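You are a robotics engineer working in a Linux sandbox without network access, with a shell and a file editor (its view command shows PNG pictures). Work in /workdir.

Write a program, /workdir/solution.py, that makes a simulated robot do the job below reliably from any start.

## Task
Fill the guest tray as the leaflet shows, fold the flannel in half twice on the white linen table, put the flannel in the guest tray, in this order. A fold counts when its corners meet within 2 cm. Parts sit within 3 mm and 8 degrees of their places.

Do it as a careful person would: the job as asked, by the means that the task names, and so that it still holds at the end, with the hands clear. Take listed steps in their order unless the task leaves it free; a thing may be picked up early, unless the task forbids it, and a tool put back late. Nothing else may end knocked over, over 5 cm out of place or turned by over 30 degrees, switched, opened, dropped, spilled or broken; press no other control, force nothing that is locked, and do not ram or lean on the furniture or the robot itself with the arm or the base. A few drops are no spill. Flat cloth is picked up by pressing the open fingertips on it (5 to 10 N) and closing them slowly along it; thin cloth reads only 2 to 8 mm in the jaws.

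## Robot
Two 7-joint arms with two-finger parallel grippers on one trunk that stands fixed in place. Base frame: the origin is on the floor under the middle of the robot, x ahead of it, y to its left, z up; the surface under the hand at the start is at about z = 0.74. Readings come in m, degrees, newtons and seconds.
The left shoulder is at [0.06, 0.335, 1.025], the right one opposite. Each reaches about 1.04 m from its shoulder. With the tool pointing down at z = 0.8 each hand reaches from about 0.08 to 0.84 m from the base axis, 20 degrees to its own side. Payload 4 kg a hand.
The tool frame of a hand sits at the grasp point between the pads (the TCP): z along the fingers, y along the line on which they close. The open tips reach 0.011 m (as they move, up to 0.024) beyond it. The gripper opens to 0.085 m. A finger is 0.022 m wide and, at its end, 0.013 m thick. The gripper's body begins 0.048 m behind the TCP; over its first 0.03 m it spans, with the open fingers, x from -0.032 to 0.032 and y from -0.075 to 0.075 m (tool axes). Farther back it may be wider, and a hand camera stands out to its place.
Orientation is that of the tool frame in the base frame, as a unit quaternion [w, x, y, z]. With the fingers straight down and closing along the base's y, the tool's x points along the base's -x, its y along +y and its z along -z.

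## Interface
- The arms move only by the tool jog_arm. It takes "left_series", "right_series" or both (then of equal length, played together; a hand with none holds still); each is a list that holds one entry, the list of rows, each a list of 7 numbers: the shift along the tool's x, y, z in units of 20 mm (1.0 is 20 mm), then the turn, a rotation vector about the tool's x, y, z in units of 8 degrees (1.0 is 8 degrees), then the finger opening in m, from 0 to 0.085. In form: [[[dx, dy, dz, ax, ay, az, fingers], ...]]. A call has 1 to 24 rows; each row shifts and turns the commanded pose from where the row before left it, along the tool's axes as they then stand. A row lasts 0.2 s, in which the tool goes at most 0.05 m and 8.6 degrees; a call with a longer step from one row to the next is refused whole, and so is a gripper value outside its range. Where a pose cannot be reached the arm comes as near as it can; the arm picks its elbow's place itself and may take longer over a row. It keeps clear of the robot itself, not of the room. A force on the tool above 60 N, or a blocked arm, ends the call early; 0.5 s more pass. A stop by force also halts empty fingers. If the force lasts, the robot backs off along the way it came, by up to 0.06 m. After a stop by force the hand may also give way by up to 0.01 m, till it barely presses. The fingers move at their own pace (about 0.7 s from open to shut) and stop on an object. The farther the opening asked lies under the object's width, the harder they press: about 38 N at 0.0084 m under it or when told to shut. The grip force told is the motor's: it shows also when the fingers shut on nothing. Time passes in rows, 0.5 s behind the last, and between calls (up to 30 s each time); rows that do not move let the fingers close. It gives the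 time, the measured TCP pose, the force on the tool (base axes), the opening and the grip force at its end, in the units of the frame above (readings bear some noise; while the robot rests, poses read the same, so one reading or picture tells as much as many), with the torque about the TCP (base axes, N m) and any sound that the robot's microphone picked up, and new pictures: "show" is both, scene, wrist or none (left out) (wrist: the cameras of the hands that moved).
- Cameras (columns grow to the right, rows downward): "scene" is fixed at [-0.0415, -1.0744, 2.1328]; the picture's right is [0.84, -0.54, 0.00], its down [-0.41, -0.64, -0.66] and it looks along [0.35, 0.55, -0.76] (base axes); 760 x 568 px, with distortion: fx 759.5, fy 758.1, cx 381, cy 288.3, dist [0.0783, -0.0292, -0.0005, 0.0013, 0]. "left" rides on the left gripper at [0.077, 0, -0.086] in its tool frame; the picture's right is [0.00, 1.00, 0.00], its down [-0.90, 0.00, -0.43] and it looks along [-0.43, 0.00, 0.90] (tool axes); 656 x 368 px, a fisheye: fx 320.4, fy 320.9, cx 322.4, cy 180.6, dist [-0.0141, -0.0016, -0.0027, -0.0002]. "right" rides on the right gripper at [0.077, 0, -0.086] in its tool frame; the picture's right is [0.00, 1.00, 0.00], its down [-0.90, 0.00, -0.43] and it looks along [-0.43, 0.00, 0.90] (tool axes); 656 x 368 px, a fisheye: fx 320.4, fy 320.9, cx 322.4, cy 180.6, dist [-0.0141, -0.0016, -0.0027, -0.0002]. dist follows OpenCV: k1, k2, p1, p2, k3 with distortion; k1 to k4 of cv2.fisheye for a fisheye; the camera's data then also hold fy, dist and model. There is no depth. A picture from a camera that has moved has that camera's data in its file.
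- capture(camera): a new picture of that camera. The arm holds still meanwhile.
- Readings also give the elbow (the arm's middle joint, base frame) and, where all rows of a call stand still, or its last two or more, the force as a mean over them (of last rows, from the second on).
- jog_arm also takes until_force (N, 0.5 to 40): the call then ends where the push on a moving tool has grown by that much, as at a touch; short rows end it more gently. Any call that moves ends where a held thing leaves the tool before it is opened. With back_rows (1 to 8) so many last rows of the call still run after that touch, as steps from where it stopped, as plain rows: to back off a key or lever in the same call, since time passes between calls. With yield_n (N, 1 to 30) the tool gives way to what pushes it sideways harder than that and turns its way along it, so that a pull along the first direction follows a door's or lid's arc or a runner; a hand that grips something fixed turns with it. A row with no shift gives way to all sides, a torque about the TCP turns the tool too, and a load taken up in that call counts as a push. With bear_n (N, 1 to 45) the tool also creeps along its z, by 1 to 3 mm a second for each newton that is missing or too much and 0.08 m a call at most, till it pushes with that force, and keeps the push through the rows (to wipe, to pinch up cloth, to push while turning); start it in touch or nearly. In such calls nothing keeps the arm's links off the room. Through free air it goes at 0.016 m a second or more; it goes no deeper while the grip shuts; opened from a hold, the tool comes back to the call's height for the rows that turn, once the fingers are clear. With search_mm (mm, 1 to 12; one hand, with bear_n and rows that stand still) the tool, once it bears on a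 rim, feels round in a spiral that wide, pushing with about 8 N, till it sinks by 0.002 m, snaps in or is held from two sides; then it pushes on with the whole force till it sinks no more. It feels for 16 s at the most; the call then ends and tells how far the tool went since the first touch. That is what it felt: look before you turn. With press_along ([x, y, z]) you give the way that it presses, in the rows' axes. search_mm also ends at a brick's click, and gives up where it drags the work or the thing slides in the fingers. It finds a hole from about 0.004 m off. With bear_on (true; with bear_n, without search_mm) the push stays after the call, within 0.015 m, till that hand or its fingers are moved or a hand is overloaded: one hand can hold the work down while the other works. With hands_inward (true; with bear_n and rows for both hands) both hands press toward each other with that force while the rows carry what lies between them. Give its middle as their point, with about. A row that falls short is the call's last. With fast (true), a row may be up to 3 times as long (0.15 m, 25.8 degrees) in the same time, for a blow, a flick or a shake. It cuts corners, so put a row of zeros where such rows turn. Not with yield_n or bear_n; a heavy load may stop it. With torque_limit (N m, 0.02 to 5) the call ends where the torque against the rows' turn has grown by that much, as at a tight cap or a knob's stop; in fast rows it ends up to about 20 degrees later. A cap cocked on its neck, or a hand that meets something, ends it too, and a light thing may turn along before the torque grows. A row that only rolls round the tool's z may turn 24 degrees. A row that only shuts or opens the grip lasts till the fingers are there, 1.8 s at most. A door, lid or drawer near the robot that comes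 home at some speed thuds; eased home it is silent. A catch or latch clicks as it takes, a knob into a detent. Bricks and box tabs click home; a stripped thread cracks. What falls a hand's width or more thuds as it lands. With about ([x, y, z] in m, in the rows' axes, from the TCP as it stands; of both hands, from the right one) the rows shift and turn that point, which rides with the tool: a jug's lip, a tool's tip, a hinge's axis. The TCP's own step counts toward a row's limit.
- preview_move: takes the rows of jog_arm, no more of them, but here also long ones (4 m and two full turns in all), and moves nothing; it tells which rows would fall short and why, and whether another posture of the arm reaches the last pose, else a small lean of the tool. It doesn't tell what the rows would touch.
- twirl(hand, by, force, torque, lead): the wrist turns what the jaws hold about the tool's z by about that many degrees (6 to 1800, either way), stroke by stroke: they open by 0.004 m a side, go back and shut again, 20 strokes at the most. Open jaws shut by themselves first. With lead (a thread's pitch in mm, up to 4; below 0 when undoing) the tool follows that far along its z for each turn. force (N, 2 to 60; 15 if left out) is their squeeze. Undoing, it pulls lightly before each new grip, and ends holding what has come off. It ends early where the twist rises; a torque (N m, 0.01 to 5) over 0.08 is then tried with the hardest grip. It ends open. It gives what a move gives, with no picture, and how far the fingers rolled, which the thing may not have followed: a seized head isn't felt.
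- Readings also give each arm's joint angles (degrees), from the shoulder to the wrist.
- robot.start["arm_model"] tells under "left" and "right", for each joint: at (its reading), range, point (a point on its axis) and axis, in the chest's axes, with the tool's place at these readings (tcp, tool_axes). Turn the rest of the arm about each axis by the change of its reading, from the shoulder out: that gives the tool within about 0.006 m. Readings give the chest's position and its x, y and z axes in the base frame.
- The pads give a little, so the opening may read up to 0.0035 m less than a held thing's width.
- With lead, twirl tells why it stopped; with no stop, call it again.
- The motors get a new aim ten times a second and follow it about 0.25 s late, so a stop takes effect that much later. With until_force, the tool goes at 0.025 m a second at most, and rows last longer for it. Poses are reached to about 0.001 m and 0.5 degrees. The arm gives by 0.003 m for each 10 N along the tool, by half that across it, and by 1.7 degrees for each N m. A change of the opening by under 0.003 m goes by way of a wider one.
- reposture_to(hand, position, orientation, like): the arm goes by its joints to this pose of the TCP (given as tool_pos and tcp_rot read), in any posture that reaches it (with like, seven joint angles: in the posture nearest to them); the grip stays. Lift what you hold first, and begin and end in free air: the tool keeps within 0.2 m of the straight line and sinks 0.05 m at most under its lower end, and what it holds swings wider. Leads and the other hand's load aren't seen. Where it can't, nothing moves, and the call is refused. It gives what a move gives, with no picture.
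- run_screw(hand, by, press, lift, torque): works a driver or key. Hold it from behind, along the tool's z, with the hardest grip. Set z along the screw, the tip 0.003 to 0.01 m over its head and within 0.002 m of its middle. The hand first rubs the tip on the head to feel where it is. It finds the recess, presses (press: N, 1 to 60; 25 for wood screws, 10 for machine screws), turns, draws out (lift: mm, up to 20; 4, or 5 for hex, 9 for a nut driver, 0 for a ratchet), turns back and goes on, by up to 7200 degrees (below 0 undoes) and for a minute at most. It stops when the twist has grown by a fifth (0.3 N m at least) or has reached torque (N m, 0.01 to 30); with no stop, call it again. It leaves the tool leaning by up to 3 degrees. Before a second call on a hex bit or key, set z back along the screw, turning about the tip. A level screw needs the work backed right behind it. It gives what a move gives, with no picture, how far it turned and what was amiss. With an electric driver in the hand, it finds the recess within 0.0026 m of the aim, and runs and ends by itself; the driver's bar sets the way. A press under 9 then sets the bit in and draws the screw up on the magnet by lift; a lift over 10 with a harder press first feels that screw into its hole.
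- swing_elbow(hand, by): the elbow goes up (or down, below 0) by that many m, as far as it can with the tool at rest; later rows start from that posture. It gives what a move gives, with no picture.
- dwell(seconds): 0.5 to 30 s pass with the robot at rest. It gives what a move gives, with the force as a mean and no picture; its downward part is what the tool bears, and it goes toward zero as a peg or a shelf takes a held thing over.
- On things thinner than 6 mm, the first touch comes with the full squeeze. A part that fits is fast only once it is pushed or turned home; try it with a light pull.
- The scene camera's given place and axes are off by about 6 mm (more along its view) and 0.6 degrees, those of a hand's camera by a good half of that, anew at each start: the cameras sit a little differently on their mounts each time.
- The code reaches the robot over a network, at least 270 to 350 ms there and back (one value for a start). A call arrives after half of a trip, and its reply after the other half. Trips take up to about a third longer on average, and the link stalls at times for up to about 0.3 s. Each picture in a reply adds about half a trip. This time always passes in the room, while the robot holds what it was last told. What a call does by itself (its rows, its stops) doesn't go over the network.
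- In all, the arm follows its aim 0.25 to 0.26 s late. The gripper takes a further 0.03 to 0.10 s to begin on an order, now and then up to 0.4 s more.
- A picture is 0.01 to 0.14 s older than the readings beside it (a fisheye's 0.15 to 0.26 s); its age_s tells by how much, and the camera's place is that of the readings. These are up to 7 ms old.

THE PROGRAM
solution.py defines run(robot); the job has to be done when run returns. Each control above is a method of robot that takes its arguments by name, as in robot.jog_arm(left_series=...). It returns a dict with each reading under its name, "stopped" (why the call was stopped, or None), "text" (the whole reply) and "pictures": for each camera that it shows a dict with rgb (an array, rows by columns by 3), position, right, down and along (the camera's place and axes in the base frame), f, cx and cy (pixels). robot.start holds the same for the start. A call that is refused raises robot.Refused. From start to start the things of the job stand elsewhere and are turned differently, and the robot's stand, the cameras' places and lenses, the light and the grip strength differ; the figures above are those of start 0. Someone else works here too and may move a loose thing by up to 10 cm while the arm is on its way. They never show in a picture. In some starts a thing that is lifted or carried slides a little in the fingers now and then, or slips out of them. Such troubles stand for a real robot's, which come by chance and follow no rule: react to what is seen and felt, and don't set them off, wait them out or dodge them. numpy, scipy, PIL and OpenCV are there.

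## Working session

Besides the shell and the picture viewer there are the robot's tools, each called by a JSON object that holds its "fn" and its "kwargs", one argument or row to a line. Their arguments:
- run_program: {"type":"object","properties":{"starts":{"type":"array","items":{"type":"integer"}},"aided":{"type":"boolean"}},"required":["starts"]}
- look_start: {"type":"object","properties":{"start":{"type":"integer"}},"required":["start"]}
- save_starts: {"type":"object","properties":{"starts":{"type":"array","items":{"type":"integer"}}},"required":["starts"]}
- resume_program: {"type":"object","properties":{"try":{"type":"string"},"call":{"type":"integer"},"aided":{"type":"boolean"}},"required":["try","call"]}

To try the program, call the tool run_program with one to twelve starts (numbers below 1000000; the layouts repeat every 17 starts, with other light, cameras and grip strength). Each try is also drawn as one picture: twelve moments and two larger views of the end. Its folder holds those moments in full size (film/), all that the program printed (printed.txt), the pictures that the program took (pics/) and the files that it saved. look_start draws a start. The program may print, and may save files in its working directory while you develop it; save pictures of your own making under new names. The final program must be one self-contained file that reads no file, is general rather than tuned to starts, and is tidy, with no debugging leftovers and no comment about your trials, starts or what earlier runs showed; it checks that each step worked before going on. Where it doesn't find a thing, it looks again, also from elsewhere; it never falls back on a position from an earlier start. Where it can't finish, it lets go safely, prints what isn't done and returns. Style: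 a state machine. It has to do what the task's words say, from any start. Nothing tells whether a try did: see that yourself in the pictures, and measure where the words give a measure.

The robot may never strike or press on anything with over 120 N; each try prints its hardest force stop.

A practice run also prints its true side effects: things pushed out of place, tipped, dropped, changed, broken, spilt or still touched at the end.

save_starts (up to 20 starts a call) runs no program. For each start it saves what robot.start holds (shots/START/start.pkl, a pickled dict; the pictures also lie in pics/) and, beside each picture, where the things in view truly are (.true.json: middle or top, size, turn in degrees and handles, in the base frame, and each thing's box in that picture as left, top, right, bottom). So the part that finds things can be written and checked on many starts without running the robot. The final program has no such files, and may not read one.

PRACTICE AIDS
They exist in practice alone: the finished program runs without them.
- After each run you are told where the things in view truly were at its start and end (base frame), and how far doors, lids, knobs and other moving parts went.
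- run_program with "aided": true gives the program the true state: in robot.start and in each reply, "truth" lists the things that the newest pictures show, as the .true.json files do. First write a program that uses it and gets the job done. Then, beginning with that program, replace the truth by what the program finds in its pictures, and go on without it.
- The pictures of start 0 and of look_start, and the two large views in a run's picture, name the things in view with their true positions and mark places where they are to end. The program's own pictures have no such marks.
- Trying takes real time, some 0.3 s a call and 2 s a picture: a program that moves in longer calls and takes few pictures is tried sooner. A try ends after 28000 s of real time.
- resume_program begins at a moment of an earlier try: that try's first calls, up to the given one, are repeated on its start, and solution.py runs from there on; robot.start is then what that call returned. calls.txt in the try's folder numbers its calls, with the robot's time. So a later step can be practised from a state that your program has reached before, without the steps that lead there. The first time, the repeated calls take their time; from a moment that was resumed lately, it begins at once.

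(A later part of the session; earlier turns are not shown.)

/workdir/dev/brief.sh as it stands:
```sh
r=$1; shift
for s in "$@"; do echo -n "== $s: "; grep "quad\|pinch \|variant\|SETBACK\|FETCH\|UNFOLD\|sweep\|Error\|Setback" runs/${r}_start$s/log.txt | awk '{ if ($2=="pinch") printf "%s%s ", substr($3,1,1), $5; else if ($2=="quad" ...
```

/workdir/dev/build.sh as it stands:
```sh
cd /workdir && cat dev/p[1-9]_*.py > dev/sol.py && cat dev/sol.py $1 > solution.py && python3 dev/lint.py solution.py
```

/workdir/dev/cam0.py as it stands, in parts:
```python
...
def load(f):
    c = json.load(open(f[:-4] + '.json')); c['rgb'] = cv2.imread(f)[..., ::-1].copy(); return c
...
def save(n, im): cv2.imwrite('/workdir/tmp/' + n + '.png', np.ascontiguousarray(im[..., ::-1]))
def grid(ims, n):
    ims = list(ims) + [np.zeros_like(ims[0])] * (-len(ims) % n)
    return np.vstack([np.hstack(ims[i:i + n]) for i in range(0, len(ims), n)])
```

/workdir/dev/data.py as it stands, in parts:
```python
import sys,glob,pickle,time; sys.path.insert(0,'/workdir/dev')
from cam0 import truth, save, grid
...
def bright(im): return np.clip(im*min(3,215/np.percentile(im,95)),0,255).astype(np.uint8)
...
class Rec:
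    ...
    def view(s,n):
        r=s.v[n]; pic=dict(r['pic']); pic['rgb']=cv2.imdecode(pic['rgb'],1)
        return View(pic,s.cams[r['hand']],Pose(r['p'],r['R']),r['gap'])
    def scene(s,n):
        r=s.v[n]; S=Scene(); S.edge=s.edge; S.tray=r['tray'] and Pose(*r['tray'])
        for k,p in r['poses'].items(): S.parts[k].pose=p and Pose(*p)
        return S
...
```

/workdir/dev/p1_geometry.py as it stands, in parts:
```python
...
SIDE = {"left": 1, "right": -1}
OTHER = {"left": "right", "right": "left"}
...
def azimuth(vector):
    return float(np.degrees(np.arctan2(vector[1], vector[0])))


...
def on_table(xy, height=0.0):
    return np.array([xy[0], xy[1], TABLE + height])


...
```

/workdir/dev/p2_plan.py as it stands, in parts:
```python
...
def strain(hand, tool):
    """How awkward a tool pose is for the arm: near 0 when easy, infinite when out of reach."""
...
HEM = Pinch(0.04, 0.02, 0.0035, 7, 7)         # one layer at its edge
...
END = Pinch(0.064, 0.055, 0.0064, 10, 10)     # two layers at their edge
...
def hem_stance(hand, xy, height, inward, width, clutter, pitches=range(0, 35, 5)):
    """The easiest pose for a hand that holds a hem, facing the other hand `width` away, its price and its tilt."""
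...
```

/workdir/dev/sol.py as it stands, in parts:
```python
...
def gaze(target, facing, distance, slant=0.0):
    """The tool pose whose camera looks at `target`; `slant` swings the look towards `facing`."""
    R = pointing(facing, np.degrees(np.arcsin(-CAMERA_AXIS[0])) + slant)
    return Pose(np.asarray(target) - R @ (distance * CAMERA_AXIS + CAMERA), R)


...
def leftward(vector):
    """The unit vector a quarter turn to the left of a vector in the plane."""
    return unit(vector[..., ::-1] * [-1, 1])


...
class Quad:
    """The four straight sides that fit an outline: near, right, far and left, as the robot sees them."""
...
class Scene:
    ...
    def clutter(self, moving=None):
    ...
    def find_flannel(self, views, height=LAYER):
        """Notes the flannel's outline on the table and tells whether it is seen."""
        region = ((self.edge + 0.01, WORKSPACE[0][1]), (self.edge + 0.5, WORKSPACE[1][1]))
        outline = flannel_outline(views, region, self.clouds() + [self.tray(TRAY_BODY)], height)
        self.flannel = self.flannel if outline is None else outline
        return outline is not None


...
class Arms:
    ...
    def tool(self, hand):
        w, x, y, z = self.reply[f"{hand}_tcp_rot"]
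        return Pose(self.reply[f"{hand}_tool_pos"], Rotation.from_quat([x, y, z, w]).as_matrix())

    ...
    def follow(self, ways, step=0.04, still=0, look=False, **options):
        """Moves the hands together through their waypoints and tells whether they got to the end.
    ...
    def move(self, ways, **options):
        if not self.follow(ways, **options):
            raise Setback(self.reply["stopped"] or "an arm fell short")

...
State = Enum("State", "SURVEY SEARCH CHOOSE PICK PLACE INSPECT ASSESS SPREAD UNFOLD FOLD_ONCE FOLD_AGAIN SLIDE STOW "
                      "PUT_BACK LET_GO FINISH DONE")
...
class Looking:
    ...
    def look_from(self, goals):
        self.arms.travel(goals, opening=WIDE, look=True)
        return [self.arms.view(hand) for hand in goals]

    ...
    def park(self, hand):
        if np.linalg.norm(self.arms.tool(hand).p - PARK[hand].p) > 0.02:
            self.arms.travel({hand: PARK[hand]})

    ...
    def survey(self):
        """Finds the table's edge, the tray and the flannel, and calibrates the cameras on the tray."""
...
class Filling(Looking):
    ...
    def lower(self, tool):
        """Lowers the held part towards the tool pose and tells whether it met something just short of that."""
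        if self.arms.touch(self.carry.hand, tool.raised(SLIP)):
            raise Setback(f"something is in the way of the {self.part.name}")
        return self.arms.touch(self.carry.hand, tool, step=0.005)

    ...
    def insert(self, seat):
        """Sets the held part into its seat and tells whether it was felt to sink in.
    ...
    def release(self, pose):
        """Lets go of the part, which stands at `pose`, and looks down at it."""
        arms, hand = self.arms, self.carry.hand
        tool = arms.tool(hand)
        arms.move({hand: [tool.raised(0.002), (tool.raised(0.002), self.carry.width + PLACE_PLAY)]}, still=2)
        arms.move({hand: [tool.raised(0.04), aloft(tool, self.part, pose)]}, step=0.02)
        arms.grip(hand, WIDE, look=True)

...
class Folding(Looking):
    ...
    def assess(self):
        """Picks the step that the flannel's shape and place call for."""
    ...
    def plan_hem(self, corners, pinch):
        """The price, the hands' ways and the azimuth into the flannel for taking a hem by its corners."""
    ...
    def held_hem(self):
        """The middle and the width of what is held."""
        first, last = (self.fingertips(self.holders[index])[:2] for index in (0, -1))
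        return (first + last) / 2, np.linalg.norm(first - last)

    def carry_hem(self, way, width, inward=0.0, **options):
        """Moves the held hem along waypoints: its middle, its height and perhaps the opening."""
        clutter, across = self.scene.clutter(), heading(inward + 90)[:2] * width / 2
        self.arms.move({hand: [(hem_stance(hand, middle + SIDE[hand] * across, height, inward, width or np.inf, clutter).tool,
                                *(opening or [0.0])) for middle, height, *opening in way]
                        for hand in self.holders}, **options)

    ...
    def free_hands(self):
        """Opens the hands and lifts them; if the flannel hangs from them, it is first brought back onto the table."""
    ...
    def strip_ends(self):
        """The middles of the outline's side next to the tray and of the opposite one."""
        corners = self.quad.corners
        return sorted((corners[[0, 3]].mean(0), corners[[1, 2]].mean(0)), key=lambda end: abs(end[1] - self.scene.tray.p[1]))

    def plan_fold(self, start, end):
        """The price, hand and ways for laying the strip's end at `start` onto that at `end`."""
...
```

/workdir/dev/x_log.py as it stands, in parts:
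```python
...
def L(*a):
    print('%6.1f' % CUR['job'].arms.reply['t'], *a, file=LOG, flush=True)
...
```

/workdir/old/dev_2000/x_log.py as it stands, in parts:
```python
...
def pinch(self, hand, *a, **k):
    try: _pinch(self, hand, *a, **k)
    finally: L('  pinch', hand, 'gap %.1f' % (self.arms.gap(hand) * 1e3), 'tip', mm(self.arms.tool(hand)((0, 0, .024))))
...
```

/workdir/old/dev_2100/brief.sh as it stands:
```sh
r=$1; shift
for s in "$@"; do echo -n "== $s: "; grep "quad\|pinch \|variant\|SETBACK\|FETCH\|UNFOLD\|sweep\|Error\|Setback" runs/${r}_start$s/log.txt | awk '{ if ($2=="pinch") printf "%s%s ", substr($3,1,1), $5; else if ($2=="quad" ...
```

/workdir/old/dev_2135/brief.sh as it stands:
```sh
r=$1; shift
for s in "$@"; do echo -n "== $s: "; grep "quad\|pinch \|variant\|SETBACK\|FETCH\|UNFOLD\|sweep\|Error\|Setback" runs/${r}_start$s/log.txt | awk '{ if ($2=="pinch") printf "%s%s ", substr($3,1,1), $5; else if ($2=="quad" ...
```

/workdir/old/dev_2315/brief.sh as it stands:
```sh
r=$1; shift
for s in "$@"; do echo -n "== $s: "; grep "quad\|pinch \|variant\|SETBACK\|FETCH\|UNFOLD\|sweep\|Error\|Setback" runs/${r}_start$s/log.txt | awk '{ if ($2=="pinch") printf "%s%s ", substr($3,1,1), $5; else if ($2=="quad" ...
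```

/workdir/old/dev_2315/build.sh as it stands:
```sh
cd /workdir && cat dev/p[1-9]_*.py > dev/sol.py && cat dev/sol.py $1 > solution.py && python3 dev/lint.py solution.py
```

View /workdir/tmp/a.png

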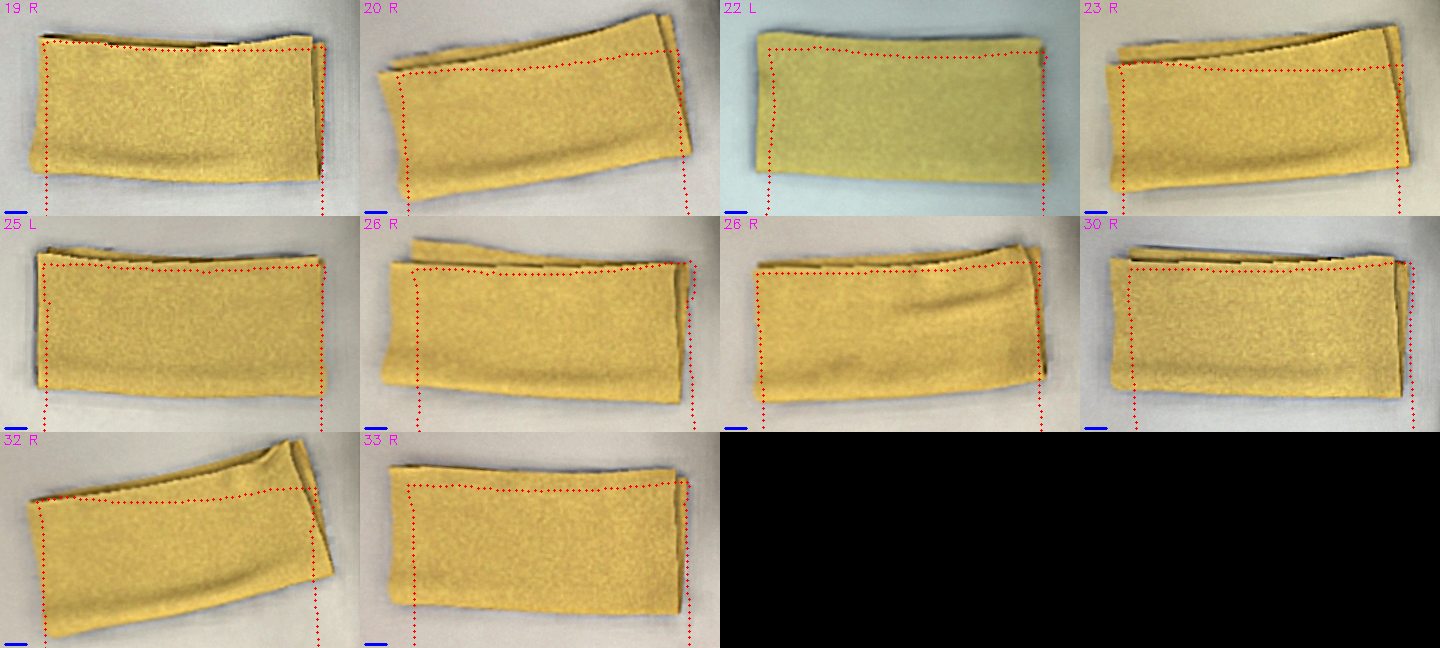

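```bash
cd /workdir && cat > tmp/t57.py <<'EOF'
import sys; sys.path.insert(0,'dev')
from data import *
for st in (19,20,22,23,25,26,30,32,33):
    R=Rec('052',st); n=[n for n,r in enumerate(R.v) if r['state']=='assess' and r['folds']==1][0]-2
    S=R.scene(n); S.find_flannel([R.view(n),R.view(n+1)]); q=Quad(S.flannel); cl=S.clutter()
    txt='%d edge %.3f tray y %.3f site %s '%(st,S.edge,S.tray.p[1],q.centre.round(3))
    for h,s in SIDE.items():
        txt+=' '+h[0]
        for x in (-.12,0,.133):
            a=hem_stance(h,q.centre+[x,s*.115],.016,0,.23,cl); txt+=' t%d/p%.0f/%.1f'%(a.tilt,np.degrees(np.arcsin(a.tool.R[2,1])),a.price)
    print(txt)
EOF
python3 tmp/t57.py; cat dev/calls.py | head -30; python3 - <<'EOF'
import json,glob
for i in range(17):
    T={}
    for c in ('scene','left','right'):
        for t in json.load(open(f'/workdir/shots/{i}/pics/000_{c}.true.json'))['things']: T[t['name']]=t
    t=T['guest tray']; print(i,[round(v,2) for v in t['centre'][:2]],round(t['yaw']+90), end=' | ')
EOF
```

```text
19 edge 0.324 tray y -0.001 site [ 0.503 -0.3  ]  l t20/p0/0.0 t20/p0/0.0 t20/p0/0.1 r t10/p0/0.7 t20/p0/0.8 t20/p0/0.4
20 edge 0.330 tray y 0.013 site [ 0.521 -0.307]  l t20/p0/0.0 t20/p0/0.0 t20/p-5/0.3 r t10/p0/0.7 t20/p0/0.8 t20/p0/0.4
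22 edge 0.375 tray y -0.087 site [0.558 0.248]  l t15/p-5/0.6 t20/p0/0.5 t20/p0/0.2 r t20/p0/0.1 t20/p0/0.0 t20/p5/0.3
23 edge 0.376 tray y 0.014 site [ 0.555 -0.335]  l t20/p0/0.0 t20/p0/0.0 t20/p-15/0.8 r t10/p5/1.0 t20/p0/0.7 t20/p0/0.3
25 edge 0.330 tray y -0.124 site [0.511 0.209]  l t15/p0/0.4 t20/p0/0.6 t20/p0/0.2 r t20/p0/0.0 t20/p0/0.1 t20/p0/0.1
26 edge 0.326 tray y 0.080 site [ 0.506 -0.245]  l t20/p0/0.0 t20/p0/0.1 t20/p0/0.0 r t15/p0/0.4 t20/p0/0.7 t20/p0/0.3
30 edge 0.330 tray y 0.038 site [ 0.511 -0.256]  l t20/p0/0.0 t20/p0/0.0 t20/p0/0.0 r t15/p0/0.4 t20/p0/0.7 t20/p0/0.3
32 edge 0.425 tray y 0.113 site [ 0.611 -0.183]  l t20/p0/0.1 t20/p0/0.1 t20/p-10/0.8 r t15/p5/0.6 t20/p0/0.3 t20/p0/0.1
33 edge 0.326 tray y 0.114 site [ 0.503 -0.2  ]  l t20/p0/0.0 t20/p0/0.1 t20/p0/0.1 r t20/p0/0.1 t20/p10/0.6 t20/p0/0.2
import sys,re
run,s,a,b=sys.argv[1],sys.argv[2],int(sys.argv[3]),int(sys.argv[4])
T=re.split(r'^--- (\d+)\n',open(f'/workdir/runs/{run}_start{s}/texts.txt').read(),flags=re.M)
for n,t in zip(T[1::2],T[2::2]):
    if a<=int(n)<=b:
        h=sys.argv[5]; g=lambda k:(re.search(h+'_'+k+r': (.*)',t) or [0,''])[1]
        rest=[l for l in t.splitlines() if not re.match(r'(left_|right_|t:|chest|truth|picture|\s*$)',l)]
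        print(n,g('tool_pos'),g('joint angles'),' '.join(rest)[:260])Traceback (most recent call last):
  File "<stdin>", line 6, in <module>
KeyError: 'centre'
```

```bash
cd /workdir
cat > dev/x_try.py <<'EOF'
def counter():
    import fcntl
    with open('/workdir/tmp/variant.txt', 'r+') as f:
        fcntl.flock(f, fcntl.LOCK_EX); n = int(f.read()); f.seek(0); f.write(str(n + 1)); return n
def until(job, state, stop, most=14):
    for _ in range(most):
        if state in (stop, State.DONE): break
        try: state = getattr(job, state.name.lower())()
        except Setback as e: job.free_hands(); state = State.ASSESS
    return state is stop
def side_peek(job, target, facing, tag, slants=(35, 45, 55)):
    opts = [(strain(h, gaze(target, facing + t, .2, s)) + abs(t) / 50 + abs(s - 55) / 30, h, facing + t, s) for h in SIDE for t in (-60, -30, 0, 30, 60) for s in slants]
    _, h, f, s = min(opts); job.park(OTHER[h]); CUR['state'] = tag
    try: job.look_from({h: gaze(target, f, .2, s)}); REC[-1]['peek'] = target
    except Setback as e: L(tag, e)
def snap(job, tag, *hands):
    job.arms.follow({h: [job.arms.tool(h)] for h in hands}, look=True); CUR['state'] = tag
    return [job.arms.view(h) for h in hands]
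EOF
cat > tmp/exp.py <<'EOF'
def fold1(self, variant):
    near_left, near_right, far_right, far_left = self.quad.corners
    price, ways, _ = self.plan_hem({"left": near_left, "right": near_right}, HEM)
    self.pinch(ways, HEM.force); snap(self, 'pinched1', *SIDE)
    ahead = leftward(far_right - far_left)
    outward = leftward(ahead) * np.sign(self.quad.centre[1] - self.scene.tray.p[1])
    near, far = (near_left + near_right) / 2, (far_left + far_right) / 2 + .010 * outward - .012 * ahead
    width, inward = self.held_hem()[1], azimuth(ahead)
    self.carry_hem([(near + share * (far - near), height) for share, height in ((0.12, 0.036), (0.28, 0.078), (0.52, 0.1), (0.76, 0.082))], width, inward, step=0.02)
    snap(self, 'over1', *SIDE)
    self.carry_hem([(near + .91 * (far - near), .048), (far, 0.016)], width, inward, step=0.01); self.folds = 1
    snap(self, 'down1', *SIDE)
    if variant == 0:
        self.carry_hem([(far, 0.016, .06)], width, inward, still=2); snap(self, 'open1', *SIDE)
        self.carry_hem([(far, 0.07, .06)], width, inward, step=0.01)
    else:
        self.carry_hem([(far + g * .4 * ahead, 0.016, g) for g in (.01, .02, .035, .05)], width, inward, still=2); snap(self, 'open1', *SIDE)
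        self.carry_hem([(far + .04 * ahead, 0.036, .05), (far + .04 * ahead, 0.07, .05)], width, inward, step=0.01)
def fold2(self, variant):
    global OFF_END
    OFF_END = [((-0.048, 0.022, 0.085), (-0.048, 0.08, 0.085), (-0.048, 0.08, 0.085)),
               ((-0.044, 0.022, 0.02), (-0.036, 0.022, 0.04), (-0.028, 0.022, 0.06), (-0.018, 0.022, 0.085), (0.012, 0.05, 0.085), (0.012, 0.08, 0.085)),
               ((-0.048, 0.022, 0.085), (0.05, 0.025, 0.085), (0.05, 0.07, 0.085))][variant]
    k = (1, 4, 1)[variant]
    start, end = self.strip_ends(); _, hand, (pinch, over, off) = self.plan_fold(start, end)
    self.pinch({hand: pinch}, END.force); snap(self, 'pinched2', hand)
    self.arms.move({hand: over}, step=0.02); snap(self, 'down2', hand)
    self.scene.flannel, self.folds = np.array([end + (start - end) / 4]), 2
    self.arms.move({hand: off[:k]}, step=0.01, still=2); snap(self, 'open2', hand)
    self.arms.move({hand: off[k:]}, step=0.01)
def dev_run(job):
    n = counter(); L('variant', 'bc'[n % 2] + 'ABC'[n % 3]); job.survey()
    if not until(job, State.ASSESS, State.FOLD_ONCE, 6): return
    fold1(job, n % 2); job.assess()
    if job.quad.sides[1::2].max() > .16: return
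    fold2(job, n % 3); job.assess()
    crease, ends = job.strip_ends(); side_peek(job, on_table(ends + [.03, 0], .006), azimuth(crease - ends), 'side')
EOF
echo -n 0 > tmp/variant.txt; sh dev/build.sh "dev/x_log.py dev/x_try.py tmp/exp.py"
```

```text
(no output)
```

{"fn": "run_program", "kwargs": {
  "starts": [68,72,73,76,78,79,80,82,85,89,90,93],
  "aided": true
}}

```text
start 68: the program ran to its end; ended at 203 s after 65 calls; force stops 0; side effects: none; picture: runs/055_start68/film.png
truly, at the start (base frame, m): guest tray middle [0.603, -0.04, 0.754], turned -71.0 degrees; guest soap dish middle [0.428, -0.256, 0.753], turned -95.0 degrees; guest soap middle [0.385, -0.364, 0.751], turned -47.0 degrees; rinsing tumbler middle [0.707, -0.283, 0.783], turned -47.0 degrees; cotton pad jar middle [0.825, -0.258, 0.763], turned 97.0 degrees; jar lid middle [0.529, -0.511, 0.755], turned -13.0 degrees; small shampoo bottle middle [0.563, -0.401, 0.78], turned -155.0 degrees; small conditioner bottle middle [0.699, -0.464, 0.78], turned 71.0 degrees; small lotion bottle middle [0.456, -0.4, 0.78], turned 4.0 degrees; flannel middle [0.632, 0.219, 0.758]; white linen table top [0.685, 0.05, 0.74], turned 90.0 degrees; guest tray top [0.527, -0.065, 0.746], turned -71.0 degrees; guest tray leaflet middle [0.929, 0.05, 0.873], turned -90.0 degrees
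truly, at the end (base frame, m): guest tray middle [0.603, -0.04, 0.754], turned -71.0 degrees; guest soap dish middle [0.428, -0.256, 0.753], turned -95.0 degrees; guest soap middle [0.385, -0.364, 0.751], turned -47.0 degrees; rinsing tumbler middle [0.707, -0.283, 0.783], turned -47.0 degrees; cotton pad jar middle [0.825, -0.258, 0.763], turned 97.0 degrees; jar lid middle [0.529, -0.511, 0.755], turned -13.0 degrees; small shampoo bottle middle [0.563, -0.401, 0.78], turned -155.0 degrees; small conditioner bottle middle [0.699, -0.464, 0.78], turned 71.0 degrees; small lotion bottle middle [0.456, -0.4, 0.78], turned 4.0 degrees; flannel middle [0.589, 0.362, 0.754]; white linen table top [0.685, 0.05, 0.74], turned 90.0 degrees; guest tray top [0.527, -0.065, 0.746], turned -71.0 degrees

start 72: the program ran to its end; ended at 202 s after 61 calls; force stops 0; side effects: none; picture: runs/055_start72/film.png
truly, at the start (base frame, m): guest tray middle [0.714, -0.116, 0.754], turned -78.0 degrees; guest soap dish middle [0.639, -0.347, 0.753], turned -90.0 degrees; guest soap middle [0.591, -0.477, 0.751], turned 9.0 degrees; rinsing tumbler middle [0.775, -0.464, 0.783], turned 20.0 degrees; cotton pad jar middle [0.554, -0.359, 0.763], turned 18.0 degrees; jar lid middle [0.79, -0.34, 0.755], turned -149.0 degrees; small shampoo bottle middle [0.48, -0.493, 0.78], turned 140.0 degrees; small conditioner bottle middle [0.686, -0.477, 0.78], turned 81.0 degrees; small lotion bottle middle [0.619, -0.568, 0.78], turned 48.0 degrees; flannel middle [0.611, 0.119, 0.755]; white linen table top [0.785, -0.05, 0.74], turned 90.0 degrees; guest tray top [0.635, -0.133, 0.746], turned -78.0 degrees
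truly, at the end (base frame, m): guest tray middle [0.714, -0.116, 0.754], turned -78.0 degrees; guest soap dish middle [0.639, -0.347, 0.753], turned -90.0 degrees; guest soap middle [0.591, -0.477, 0.751], turned 9.0 degrees; rinsing tumbler middle [0.775, -0.464, 0.783], turned 20.0 degrees; cotton pad jar middle [0.554, -0.359, 0.763], turned 18.0 degrees; jar lid middle [0.79, -0.34, 0.755], turned -149.0 degrees; small shampoo bottle middle [0.48, -0.493, 0.78], turned 140.0 degrees; small conditioner bottle middle [0.686, -0.477, 0.78], turned 81.0 degrees; small lotion bottle middle [0.619, -0.568, 0.78], turned 48.0 degrees; flannel middle [0.693, 0.268, 0.754]; white linen table top [0.785, -0.05, 0.74], turned 90.0 degrees; guest tray top [0.635, -0.133, 0.746], turned -78.0 degrees

start 73: the program ran to its end; ended at 182 s after 55 calls; force stops 0; side effects: none; picture: runs/055_start73/film.png
truly, at the start (base frame, m): guest tray middle [0.614, -0.087, 0.754], turned 75.0 degrees; guest soap dish middle [0.475, -0.342, 0.753], turned -18.0 degrees; guest soap middle [0.604, -0.548, 0.751], turned -155.0 degrees; rinsing tumbler middle [0.92, -0.328, 0.783], turned -111.0 degrees; cotton pad jar middle [0.573, -0.343, 0.763], turned 11.0 degrees; jar lid middle [0.742, -0.427, 0.755], turned -160.0 degrees; small shampoo bottle middle [0.798, -0.353, 0.78], turned -140.0 degrees; small conditioner bottle middle [0.646, -0.363, 0.78], turned 55.0 degrees; small lotion bottle middle [0.583, -0.422, 0.78], turned 169.0 degrees; flannel middle [0.592, 0.209, 0.755]; white linen table top [0.735, 0.0, 0.74], turned 90.0 degrees; guest tray top [0.692, -0.107, 0.746], turned 75.0 degrees
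truly, at the end (base frame, m): guest tray middle [0.614, -0.087, 0.754], turned 75.0 degrees; guest soap dish middle [0.475, -0.342, 0.753], turned -18.0 degrees; guest soap middle [0.604, -0.548, 0.751], turned -155.0 degrees; rinsing tumbler middle [0.92, -0.328, 0.783], turned -111.0 degrees; cotton pad jar middle [0.573, -0.343, 0.763], turned 11.0 degrees; jar lid middle [0.742, -0.427, 0.755], turned -160.0 degrees; small shampoo bottle middle [0.798, -0.353, 0.78], turned -140.0 degrees; small conditioner bottle middle [0.646, -0.363, 0.78], turned 55.0 degrees; small lotion bottle middle [0.583, -0.422, 0.78], turned 169.0 degrees; flannel middle [0.629, 0.312, 0.754]; white linen table top [0.735, 0.0, 0.74], turned 90.0 degrees; guest tray top [0.692, -0.107, 0.746], turned 75.0 degrees

start 76: the program ran to its end; ended at 184 s after 56 calls; force stops 0; side effects: none; picture: runs/055_start76/film.png
truly, at the start (base frame, m): guest tray middle [0.605, -0.124, 0.754], turned -72.0 degrees; guest soap dish middle [0.546, -0.336, 0.753], turned -160.0 degrees; guest soap middle [0.424, -0.413, 0.751], turned -66.0 degrees; rinsing tumbler middle [0.533, -0.446, 0.783], turned 99.0 degrees; cotton pad jar middle [0.413, -0.558, 0.763], turned 98.0 degrees; jar lid middle [0.834, -0.325, 0.755], turned -29.0 degrees; small shampoo bottle middle [0.353, -0.473, 0.78], turned 103.0 degrees; small conditioner bottle middle [0.667, -0.425, 0.78], turned 94.0 degrees; small lotion bottle middle [0.4, -0.347, 0.78], turned -89.0 degrees; flannel middle [0.503, 0.083, 0.757]; white linen table top [0.685, -0.05, 0.74], turned 90.0 degrees; guest tray top [0.528, -0.149, 0.746], turned -72.0 degrees
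truly, at the end (base frame, m): guest tray middle [0.605, -0.124, 0.754], turned -72.0 degrees; guest soap dish middle [0.546, -0.336, 0.753], turned -160.0 degrees; guest soap middle [0.424, -0.413, 0.751], turned -66.0 degrees; rinsing tumbler middle [0.533, -0.446, 0.783], turned 99.0 degrees; cotton pad jar middle [0.413, -0.558, 0.763], turned 98.0 degrees; jar lid middle [0.834, -0.325, 0.755], turned -29.0 degrees; small shampoo bottle middle [0.353, -0.473, 0.78], turned 103.0 degrees; small conditioner bottle middle [0.667, -0.425, 0.78], turned 94.0 degrees; small lotion bottle middle [0.4, -0.347, 0.78], turned -89.0 degrees; flannel middle [0.583, 0.267, 0.754]; white linen table top [0.685, -0.05, 0.74], turned 90.0 degrees; guest tray top [0.528, -0.149, 0.746], turned -72.0 degrees

start 78: the program ran to its end; ended at 185 s after 59 calls; force stops 0; side effects: none; picture: runs/055_start78/film.png
truly, at the start (base frame, m): guest tray middle [0.61, -0.04, 0.754], turned -89.0 degrees; guest soap dish middle [0.522, -0.211, 0.753], turned 70.0 degrees; guest soap middle [0.509, -0.37, 0.751], turned -166.0 degrees; rinsing tumbler middle [0.867, -0.32, 0.783], turned -167.0 degrees; cotton pad jar middle [0.567, -0.453, 0.763], turned -130.0 degrees; jar lid middle [0.689, -0.235, 0.755], turned -103.0 degrees; small shampoo bottle middle [0.772, -0.32, 0.78], turned 60.0 degrees; small conditioner bottle middle [0.581, -0.354, 0.78], turned 81.0 degrees; small lotion bottle middle [0.764, -0.406, 0.78], turned -88.0 degrees; flannel middle [0.645, 0.327, 0.756]; white linen table top [0.735, 0.1, 0.74], turned 90.0 degrees; guest tray top [0.529, -0.042, 0.746], turned -89.0 degrees
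truly, at the end (base frame, m): guest tray middle [0.61, -0.04, 0.754], turned -89.0 degrees; guest soap dish middle [0.522, -0.211, 0.753], turned 70.0 degrees; guest soap middle [0.509, -0.37, 0.751], turned -166.0 degrees; rinsing tumbler middle [0.867, -0.32, 0.783], turned -167.0 degrees; cotton pad jar middle [0.567, -0.453, 0.763], turned -130.0 degrees; jar lid middle [0.689, -0.235, 0.755], turned -103.0 degrees; small shampoo bottle middle [0.772, -0.32, 0.78], turned 60.0 degrees; small conditioner bottle middle [0.581, -0.354, 0.78], turned 81.0 degrees; small lotion bottle middle [0.764, -0.406, 0.78], turned -88.0 degrees; flannel middle [0.621, 0.316, 0.753]; white linen table top [0.735, 0.1, 0.74], turned 90.0 degrees; guest tray top [0.529, -0.042, 0.746], turned -89.0 degrees

start 79: the program ran to its end; ended at 185 s after 60 calls; force stops 0; side effects: none; picture: runs/055_start79/film.png
truly, at the start (base frame, m): guest tray middle [0.601, -0.127, 0.754], turned 86.0 degrees; guest soap dish middle [0.485, -0.381, 0.753], turned -88.0 degrees; guest soap middle [0.536, -0.505, 0.751], turned -166.0 degrees; rinsing tumbler middle [0.736, -0.518, 0.783], turned -176.0 degrees; cotton pad jar middle [0.683, -0.379, 0.763], turned -163.0 degrees; jar lid middle [0.631, -0.511, 0.755], turned 3.0 degrees; small shampoo bottle middle [0.426, -0.59, 0.78], turned 120.0 degrees; small conditioner bottle middle [0.564, -0.391, 0.78], turned -174.0 degrees; small lotion bottle middle [0.471, -0.463, 0.78], turned 19.0 degrees; flannel middle [0.568, 0.195, 0.756]; white linen table top [0.735, -0.05, 0.74], turned 90.0 degrees; guest tray top [0.682, -0.133, 0.746], turned 86.0 degrees
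truly, at the end (base frame, m): guest tray middle [0.601, -0.127, 0.754], turned 86.0 degrees; guest soap dish middle [0.485, -0.381, 0.753], turned -88.0 degrees; guest soap middle [0.536, -0.505, 0.751], turned -166.0 degrees; rinsing tumbler middle [0.736, -0.518, 0.783], turned -176.0 degrees; cotton pad jar middle [0.683, -0.379, 0.763], turned -163.0 degrees; jar lid middle [0.631, -0.511, 0.755], turned 3.0 degrees; small shampoo bottle middle [0.426, -0.59, 0.78], turned 120.0 degrees; small conditioner bottle middle [0.564, -0.391, 0.78], turned -174.0 degrees; small lotion bottle middle [0.471, -0.463, 0.78], turned 19.0 degrees; flannel middle [0.647, 0.263, 0.753]; white linen table top [0.735, -0.05, 0.74], turned 90.0 degrees; guest tray top [0.682, -0.133, 0.746], turned 86.0 degrees

start 80: the program ran to its end; ended at 180 s after 55 calls; force stops 0; side effects: none; picture: runs/055_start80/film.png
truly, at the start (base frame, m): guest tray middle [0.568, -0.06, 0.754], turned -103.0 degrees; guest soap dish middle [0.398, -0.266, 0.753], turned -120.0 degrees; guest soap middle [0.602, -0.375, 0.751], turned -165.0 degrees; rinsing tumbler middle [0.758, -0.337, 0.783], turned 121.0 degrees; cotton pad jar middle [0.669, -0.453, 0.763], turned 61.0 degrees; jar lid middle [0.521, -0.305, 0.755], turned 18.0 degrees; small shampoo bottle middle [0.382, -0.377, 0.78], turned 162.0 degrees; small conditioner bottle middle [0.594, -0.232, 0.78], turned -31.0 degrees; small lotion bottle middle [0.631, -0.302, 0.78], turned -94.0 degrees; flannel middle [0.569, 0.277, 0.757]; white linen table top [0.685, 0.05, 0.74], turned 90.0 degrees; guest tray top [0.489, -0.043, 0.746], turned -103.0 degrees; guest tray leaflet middle [0.908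, -0.036, 0.873], turned -88.0 degrees
truly, at the end (base frame, m): guest tray middle [0.568, -0.06, 0.754], turned -103.0 degrees; guest soap dish middle [0.398, -0.266, 0.753], turned -120.0 degrees; guest soap middle [0.602, -0.375, 0.751], turned -165.0 degrees; rinsing tumbler middle [0.758, -0.337, 0.783], turned 121.0 degrees; cotton pad jar middle [0.669, -0.453, 0.763], turned 61.0 degrees; jar lid middle [0.521, -0.305, 0.755], turned 18.0 degrees; small shampoo bottle middle [0.382, -0.377, 0.78], turned 162.0 degrees; small conditioner bottle middle [0.594, -0.232, 0.78], turned -31.0 degrees; small lotion bottle middle [0.631, -0.302, 0.78], turned -94.0 degrees; flannel middle [0.572, 0.339, 0.754]; white linen table top [0.685, 0.05, 0.74], turned 90.0 degrees; guest tray top [0.489, -0.043, 0.746], turned -103.0 degrees

start 82: the program ran to its end; ended at 179 s after 55 calls; force stops 0; side effects: none; picture: runs/055_start82/film.png
truly, at the start (base frame, m): guest tray middle [0.588, -0.033, 0.754], turned -90.0 degrees; guest soap dish middle [0.39, -0.198, 0.753], turned -8.0 degrees; guest soap middle [0.428, -0.448, 0.751], turned -154.0 degrees; rinsing tumbler middle [0.63, -0.338, 0.783], turned -85.0 degrees; cotton pad jar middle [0.748, -0.402, 0.763], turned 24.0 degrees; jar lid middle [0.48, -0.204, 0.755], turned -6.0 degrees; small shampoo bottle middle [0.627, -0.259, 0.78], turned 81.0 degrees; small conditioner bottle middle [0.528, -0.364, 0.78], turned 97.0 degrees; small lotion bottle middle [0.412, -0.337, 0.78], turned -82.0 degrees; flannel middle [0.63, 0.277, 0.755]; white linen table top [0.685, 0.05, 0.74], turned 90.0 degrees; guest tray top [0.507, -0.034, 0.746], turned -90.0 degrees
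truly, at the end (base frame, m): guest tray middle [0.588, -0.033, 0.754], turned -90.0 degrees; guest soap dish middle [0.39, -0.198, 0.753], turned -8.0 degrees; guest soap middle [0.428, -0.448, 0.751], turned -154.0 degrees; rinsing tumbler middle [0.63, -0.338, 0.783], turned -85.0 degrees; cotton pad jar middle [0.748, -0.402, 0.763], turned 24.0 degrees; jar lid middle [0.48, -0.204, 0.755], turned -6.0 degrees; small shampoo bottle middle [0.627, -0.259, 0.78], turned 81.0 degrees; small conditioner bottle middle [0.528, -0.364, 0.78], turned 97.0 degrees; small lotion bottle middle [0.412, -0.337, 0.78], turned -82.0 degrees; flannel middle [0.577, 0.322, 0.753]; white linen table top [0.685, 0.05, 0.74], turned 90.0 degrees; guest tray top [0.507, -0.034, 0.746], turned -90.0 degrees

start 85: the program ran to its end; ended at 190 s after 61 calls; force stops 0; side effects: none; picture: runs/055_start85/film.png
truly, at the start (base frame, m): guest tray middle [0.603, -0.04, 0.754], turned -71.0 degrees; guest soap dish middle [0.428, -0.256, 0.753], turned -95.0 degrees; guest soap middle [0.385, -0.364, 0.751], turned -47.0 degrees; rinsing tumbler middle [0.707, -0.283, 0.783], turned -47.0 degrees; cotton pad jar middle [0.825, -0.258, 0.763], turned 97.0 degrees; jar lid middle [0.529, -0.511, 0.755], turned -13.0 degrees; small shampoo bottle middle [0.563, -0.401, 0.78], turned -155.0 degrees; small conditioner bottle middle [0.699, -0.464, 0.78], turned 71.0 degrees; small lotion bottle middle [0.456, -0.4, 0.78], turned 4.0 degrees; flannel middle [0.632, 0.219, 0.758]; white linen table top [0.685, 0.05, 0.74], turned 90.0 degrees; guest tray top [0.527, -0.065, 0.746], turned -71.0 degrees
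truly, at the end (base frame, m): guest tray middle [0.603, -0.04, 0.754], turned -71.0 degrees; guest soap dish middle [0.428, -0.256, 0.753], turned -95.0 degrees; guest soap middle [0.385, -0.364, 0.751], turned -47.0 degrees; rinsing tumbler middle [0.707, -0.283, 0.783], turned -47.0 degrees; cotton pad jar middle [0.825, -0.258, 0.763], turned 97.0 degrees; jar lid middle [0.529, -0.511, 0.755], turned -13.0 degrees; small shampoo bottle middle [0.563, -0.401, 0.78], turned -155.0 degrees; small conditioner bottle middle [0.699, -0.464, 0.78], turned 71.0 degrees; small lotion bottle middle [0.456, -0.4, 0.78], turned 4.0 degrees; flannel middle [0.589, 0.354, 0.754]; white linen table top [0.685, 0.05, 0.74], turned 90.0 degrees; guest tray top [0.527, -0.065, 0.746], turned -71.0 degrees

start 89: the program ran to its end; ended at 203 s after 62 calls; force stops 0; side effects: none; picture: runs/055_start89/film.png
truly, at the start (base frame, m): guest tray middle [0.714, -0.116, 0.754], turned -78.0 degrees; guest soap dish middle [0.639, -0.347, 0.753], turned -90.0 degrees; guest soap middle [0.591, -0.477, 0.751], turned 9.0 degrees; rinsing tumbler middle [0.775, -0.464, 0.783], turned 20.0 degrees; cotton pad jar middle [0.554, -0.359, 0.763], turned 18.0 degrees; jar lid middle [0.79, -0.34, 0.755], turned -149.0 degrees; small shampoo bottle middle [0.48, -0.493, 0.78], turned 140.0 degrees; small conditioner bottle middle [0.686, -0.477, 0.78], turned 81.0 degrees; small lotion bottle middle [0.619, -0.568, 0.78], turned 48.0 degrees; flannel middle [0.611, 0.119, 0.755]; white linen table top [0.785, -0.05, 0.74], turned 90.0 degrees; guest tray top [0.635, -0.133, 0.746], turned -78.0 degrees
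truly, at the end (base frame, m): guest tray middle [0.714, -0.116, 0.754], turned -78.0 degrees; guest soap dish middle [0.639, -0.347, 0.753], turned -90.0 degrees; guest soap middle [0.591, -0.477, 0.751], turned 9.0 degrees; rinsing tumbler middle [0.775, -0.464, 0.783], turned 20.0 degrees; cotton pad jar middle [0.554, -0.359, 0.763], turned 18.0 degrees; jar lid middle [0.79, -0.34, 0.755], turned -149.0 degrees; small shampoo bottle middle [0.48, -0.493, 0.78], turned 140.0 degrees; small conditioner bottle middle [0.686, -0.477, 0.78], turned 81.0 degrees; small lotion bottle middle [0.619, -0.568, 0.78], turned 48.0 degrees; flannel middle [0.692, 0.261, 0.755]; white linen table top [0.785, -0.05, 0.74], turned 90.0 degrees; guest tray top [0.635, -0.133, 0.746], turned -78.0 degrees

start 90: the program ran to its end; ended at 46 s after 11 calls; force stops 0; side effects: none; picture: runs/055_start90/film.png
truly, at the start (base frame, m): guest tray middle [0.614, -0.087, 0.754], turned 75.0 degrees; guest soap dish middle [0.475, -0.342, 0.753], turned -18.0 degrees; guest soap middle [0.604, -0.548, 0.751], turned -155.0 degrees; rinsing tumbler middle [0.92, -0.328, 0.783], turned -111.0 degrees; cotton pad jar middle [0.573, -0.343, 0.763], turned 11.0 degrees; jar lid middle [0.742, -0.427, 0.755], turned -160.0 degrees; small shampoo bottle middle [0.798, -0.353, 0.78], turned -140.0 degrees; small conditioner bottle middle [0.646, -0.363, 0.78], turned 55.0 degrees; small lotion bottle middle [0.583, -0.422, 0.78], turned 169.0 degrees; flannel middle [0.592, 0.209, 0.755]; white linen table top [0.735, 0.0, 0.74], turned 90.0 degrees; guest tray top [0.692, -0.107, 0.746], turned 75.0 degrees
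truly, at the end (base frame, m): guest tray middle [0.614, -0.087, 0.754], turned 75.0 degrees; guest soap dish middle [0.475, -0.342, 0.753], turned -18.0 degrees; guest soap middle [0.604, -0.548, 0.751], turned -155.0 degrees; rinsing tumbler middle [0.92, -0.328, 0.783], turned -111.0 degrees; cotton pad jar middle [0.573, -0.343, 0.763], turned 11.0 degrees; jar lid middle [0.742, -0.427, 0.755], turned -160.0 degrees; small shampoo bottle middle [0.798, -0.353, 0.78], turned -140.0 degrees; small conditioner bottle middle [0.646, -0.363, 0.78], turned 55.0 degrees; small lotion bottle middle [0.583, -0.422, 0.78], turned 169.0 degrees; flannel middle [0.592, 0.209, 0.755]; white linen table top [0.735, 0.0, 0.74], turned 90.0 degrees; guest tray top [0.692, -0.107, 0.746], turned 75.0 degrees
EXC Setback('the pictures of the tray do not agree')

start 93: the program ran to its end; ended at 197 s after 61 calls; force stops 0; side effects: none; picture: runs/055_start93/film.png
truly, at the start (base frame, m): guest tray middle [0.605, -0.124, 0.754], turned -72.0 degrees; guest soap dish middle [0.546, -0.336, 0.753], turned -160.0 degrees; guest soap middle [0.424, -0.413, 0.751], turned -66.0 degrees; rinsing tumbler middle [0.533, -0.446, 0.783], turned 99.0 degrees; cotton pad jar middle [0.413, -0.558, 0.763], turned 98.0 degrees; jar lid middle [0.834, -0.325, 0.755], turned -29.0 degrees; small shampoo bottle middle [0.353, -0.473, 0.78], turned 103.0 degrees; small conditioner bottle middle [0.667, -0.425, 0.78], turned 94.0 degrees; small lotion bottle middle [0.4, -0.347, 0.78], turned -89.0 degrees; flannel middle [0.503, 0.083, 0.757]; white linen table top [0.685, -0.05, 0.74], turned 90.0 degrees; guest tray top [0.528, -0.149, 0.746], turned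 -72.0 degrees; guest tray leaflet middle [0.928, -0.029, 0.873], turned -90.0 degrees
truly, at the end (base frame, m): guest tray middle [0.605, -0.124, 0.754], turned -72.0 degrees; guest soap dish middle [0.546, -0.336, 0.753], turned -160.0 degrees; guest soap middle [0.424, -0.413, 0.751], turned -66.0 degrees; rinsing tumbler middle [0.533, -0.446, 0.783], turned 99.0 degrees; cotton pad jar middle [0.413, -0.558, 0.763], turned 98.0 degrees; jar lid middle [0.834, -0.325, 0.755], turned -29.0 degrees; small shampoo bottle middle [0.353, -0.473, 0.78], turned 103.0 degrees; small conditioner bottle middle [0.667, -0.425, 0.78], turned 94.0 degrees; small lotion bottle middle [0.4, -0.347, 0.78], turned -89.0 degrees; flannel middle [0.575, 0.285, 0.754]; white linen table top [0.685, -0.05, 0.74], turned 90.0 degrees; guest tray top [0.528, -0.149, 0.746], turned -72.0 degrees
```

```bash
cd /workdir; S="68 72 73 76 78 79 80 82 85 89 93"; sh dev/brief.sh 055 $S | cut -c1-170; python3 dev/fold1_show.py 055 4 $S; cp tmp/a.png tmp/b.png; python3 dev/fold2_show.py 055 4 $S; grep fit runs/055_start90/log.txt
```

```text
== 68: variant cC     | q0(a0.45 r17) r3.5 l4.3 q0(a0.96 r7) l3.5 r4.0 q1(268 129 261 131 r5) l8.4 q2(140 144 148 137 r11) 
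== 72: variant bC     | q0(a0.46 r22) r4.1 l3.9 q0(a0.97 r9) l3.3 r2.0 q1(260 131 268 134 r4) l8.7 q2(139 144 148 137 r10) 
== 73: variant cC     | q0(a0.43 r17) r3.1 l2.6 q0(a0.96 r5) l3.2 r2.6 q1(262 130 278 133 r12) l8.2 q2(134 144 144 141 r9) 
== 76: variant bC     | q0(a0.45 r21) r3.1 l8.6 q0(a0.97 r7) l3.6 r2.3 q1(269 130 267 130 r7) l15.5 q2(138 143 148 136 r10) 
== 78: variant bA     | q0(a0.43 r19) r3.0 l2.8 q0(a0.97 r6) l3.8 r2.8 q1(261 130 267 130 r2) l8.6 q2(135 139 153 134 r8) 
== 79: variant bB     | q0(a0.46 r19) r4.0 l3.7 q0(a0.96 r9) l7.3 r3.0 q1(268 128 272 131 r5) l8.8 q2(136 140 151 136 r12) 
== 80: variant bB     | q0(a0.44 r23) r3.6 l3.3 q0(a0.96 r7) l4.3 r4.7 q1(260 131 273 134 r9) l10.5 q2(143 145 148 137 r9) 
== 82: variant cB     | q0(a0.46 r25) r3.0 l2.3 q0(a0.96 r7) l8.3 r2.3 q1(269 128 262 129 r4) l8.3 q2(135 142 150 131 r6) 
== 85: variant cA     | q0(a0.45 r19) r3.9 l5.2 q0(a0.96 r8) l6.9 r4.3 q1(266 127 264 131 r4) l8.1 q2(137 142 149 137 r10) 
== 89: variant cA     | q0(a0.46 r23) r3.2 l3.4 q0(a0.96 r7) l2.5 r2.2 q1(267 131 266 130 r5) l10.3 q2(138 143 154 139 r15) 
== 93: variant cB     | q0(a0.45 r22) r2.8 l8.6 q0(a0.97 r7) l4.7 r3.5 q1(269 128 268 132 r5) l8.6 q2(135 144 148 140 r12) 
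   8.9   fit find_tray tray [0, 1, 2, 3] share 0.47 n 778 d [-5.0 0.4 0.0] [0.0 0.0 0.4]
   8.9   fit find_tray tray [0, 1, 2, 3] share 0.44 n 722 d [-1.8 -0.1 0.0] [0.0 0.0 0.2]
  45.4   fit survey tray [1, 3, 4, 5, 6] share 0.65 n 1543 d [3.6 3.2 -0.5] [0.0 0.0 0.1]
```

View /workdir/tmp/b.png

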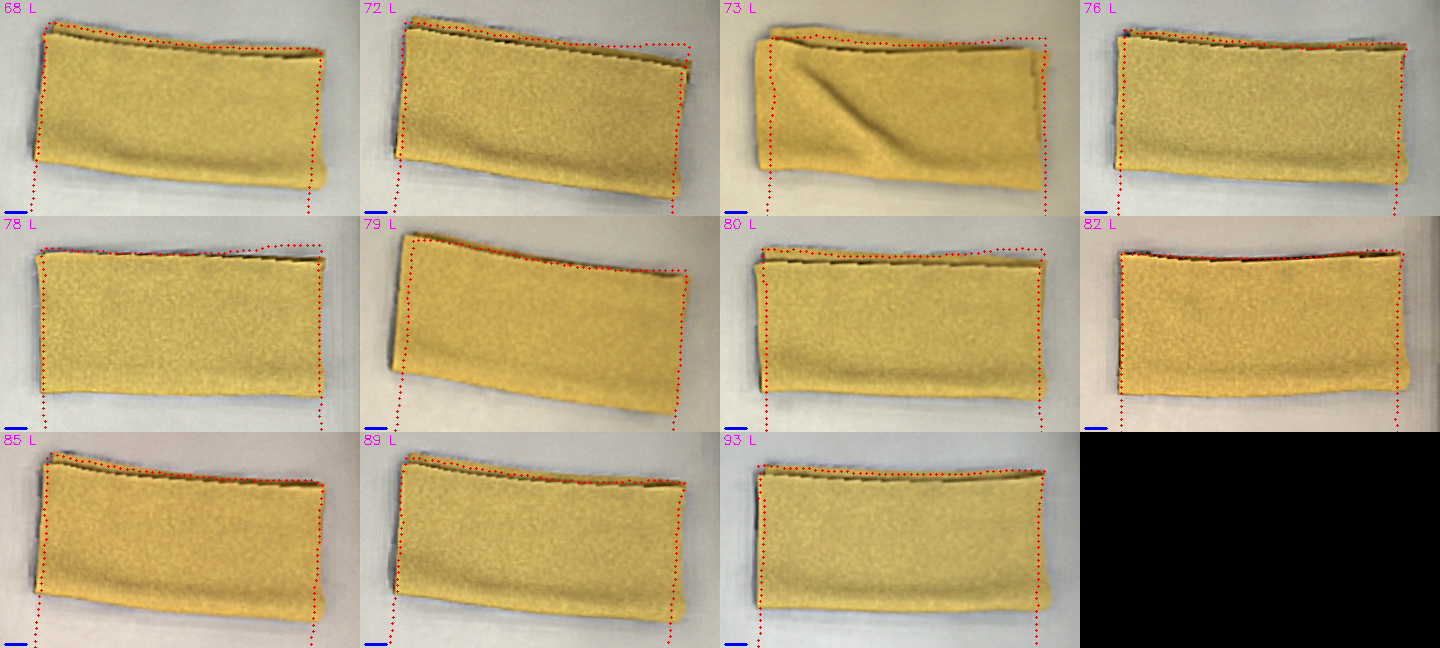

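View /workdir/tmp/a.png

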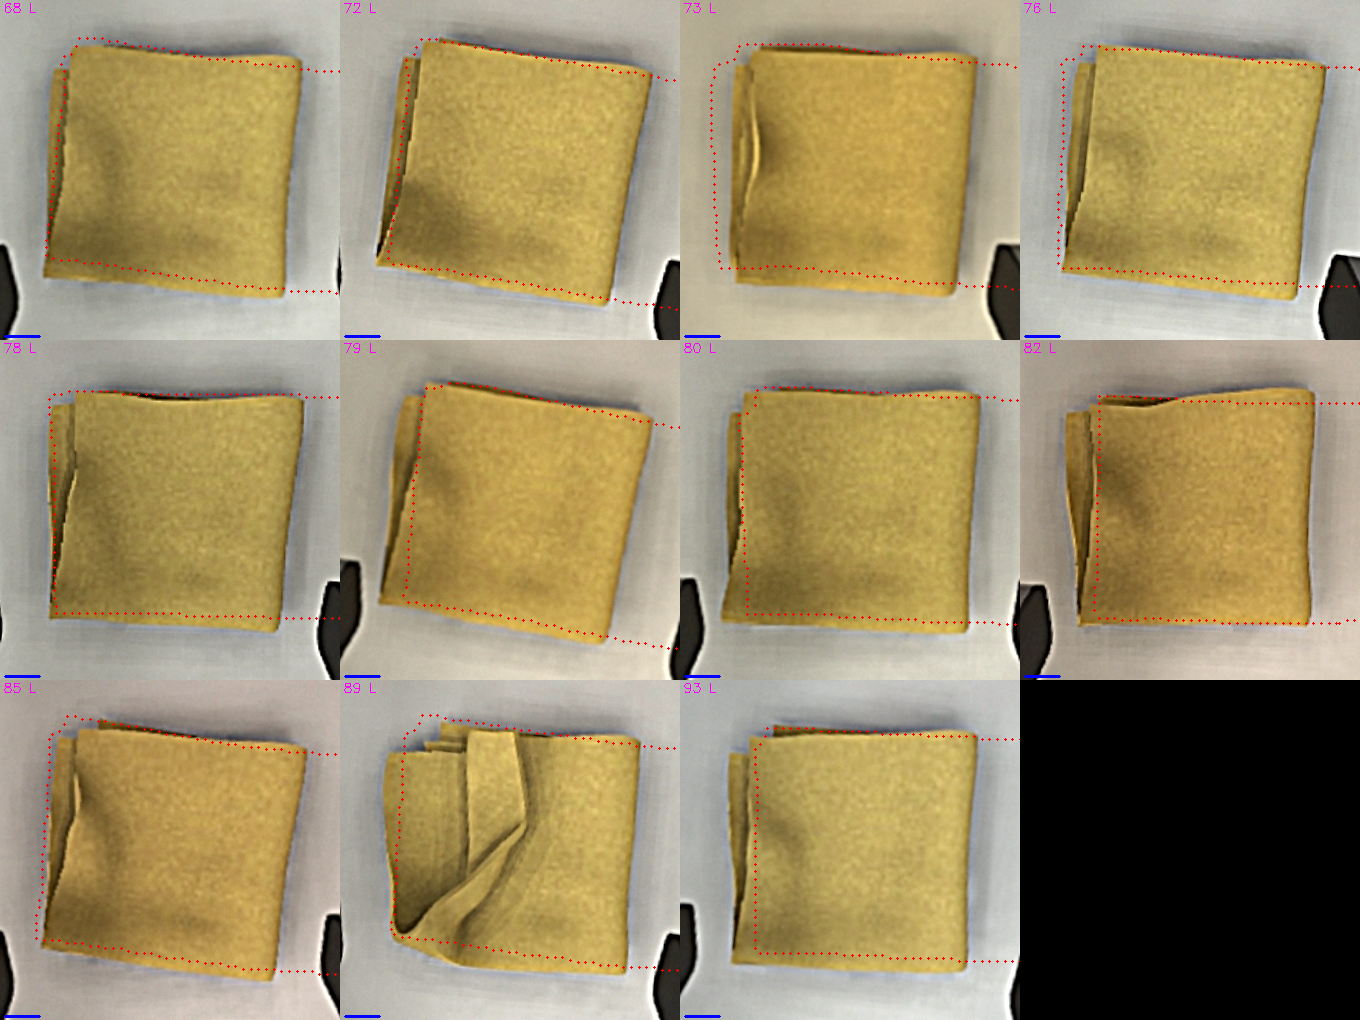

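```bash
cd /workdir && cat > dev/snap_show.py <<'EOF'
import sys; sys.path.insert(0,'/workdir/dev')
from data import *
# usage: snap_show.py RUN ncols tags(comma) starts...
rows=[]; run=sys.argv[1]; nc=int(sys.argv[2]); tags=sys.argv[3].split(',')
for st in sys.argv[4:]:
    R=Rec(run,st)
    for n,r in enumerate(R.v):
        if r['state'] not in tags: continue
        im=bright(R.view(n).rgb)[:,108:548].astype(np.float32); im=np.clip(im+1.2*(im-cv2.GaussianBlur(im,(0,0),3)),0,255).astype(np.uint8)
        im=cv2.resize(im,None,fx=1400/nc/440,fy=1400/nc/440,interpolation=cv2.INTER_AREA)
        cv2.putText(im,f'{st} {r["state"]} {r["hand"][0]}',(3,12),0,.45,(255,0,255),1); rows.append(im)
save('a',grid(rows,nc))
EOF
python3 dev/snap_show.py 055 4 pinched2,down2,open2,side 68 76 82 89
```

```text
(no output)
```

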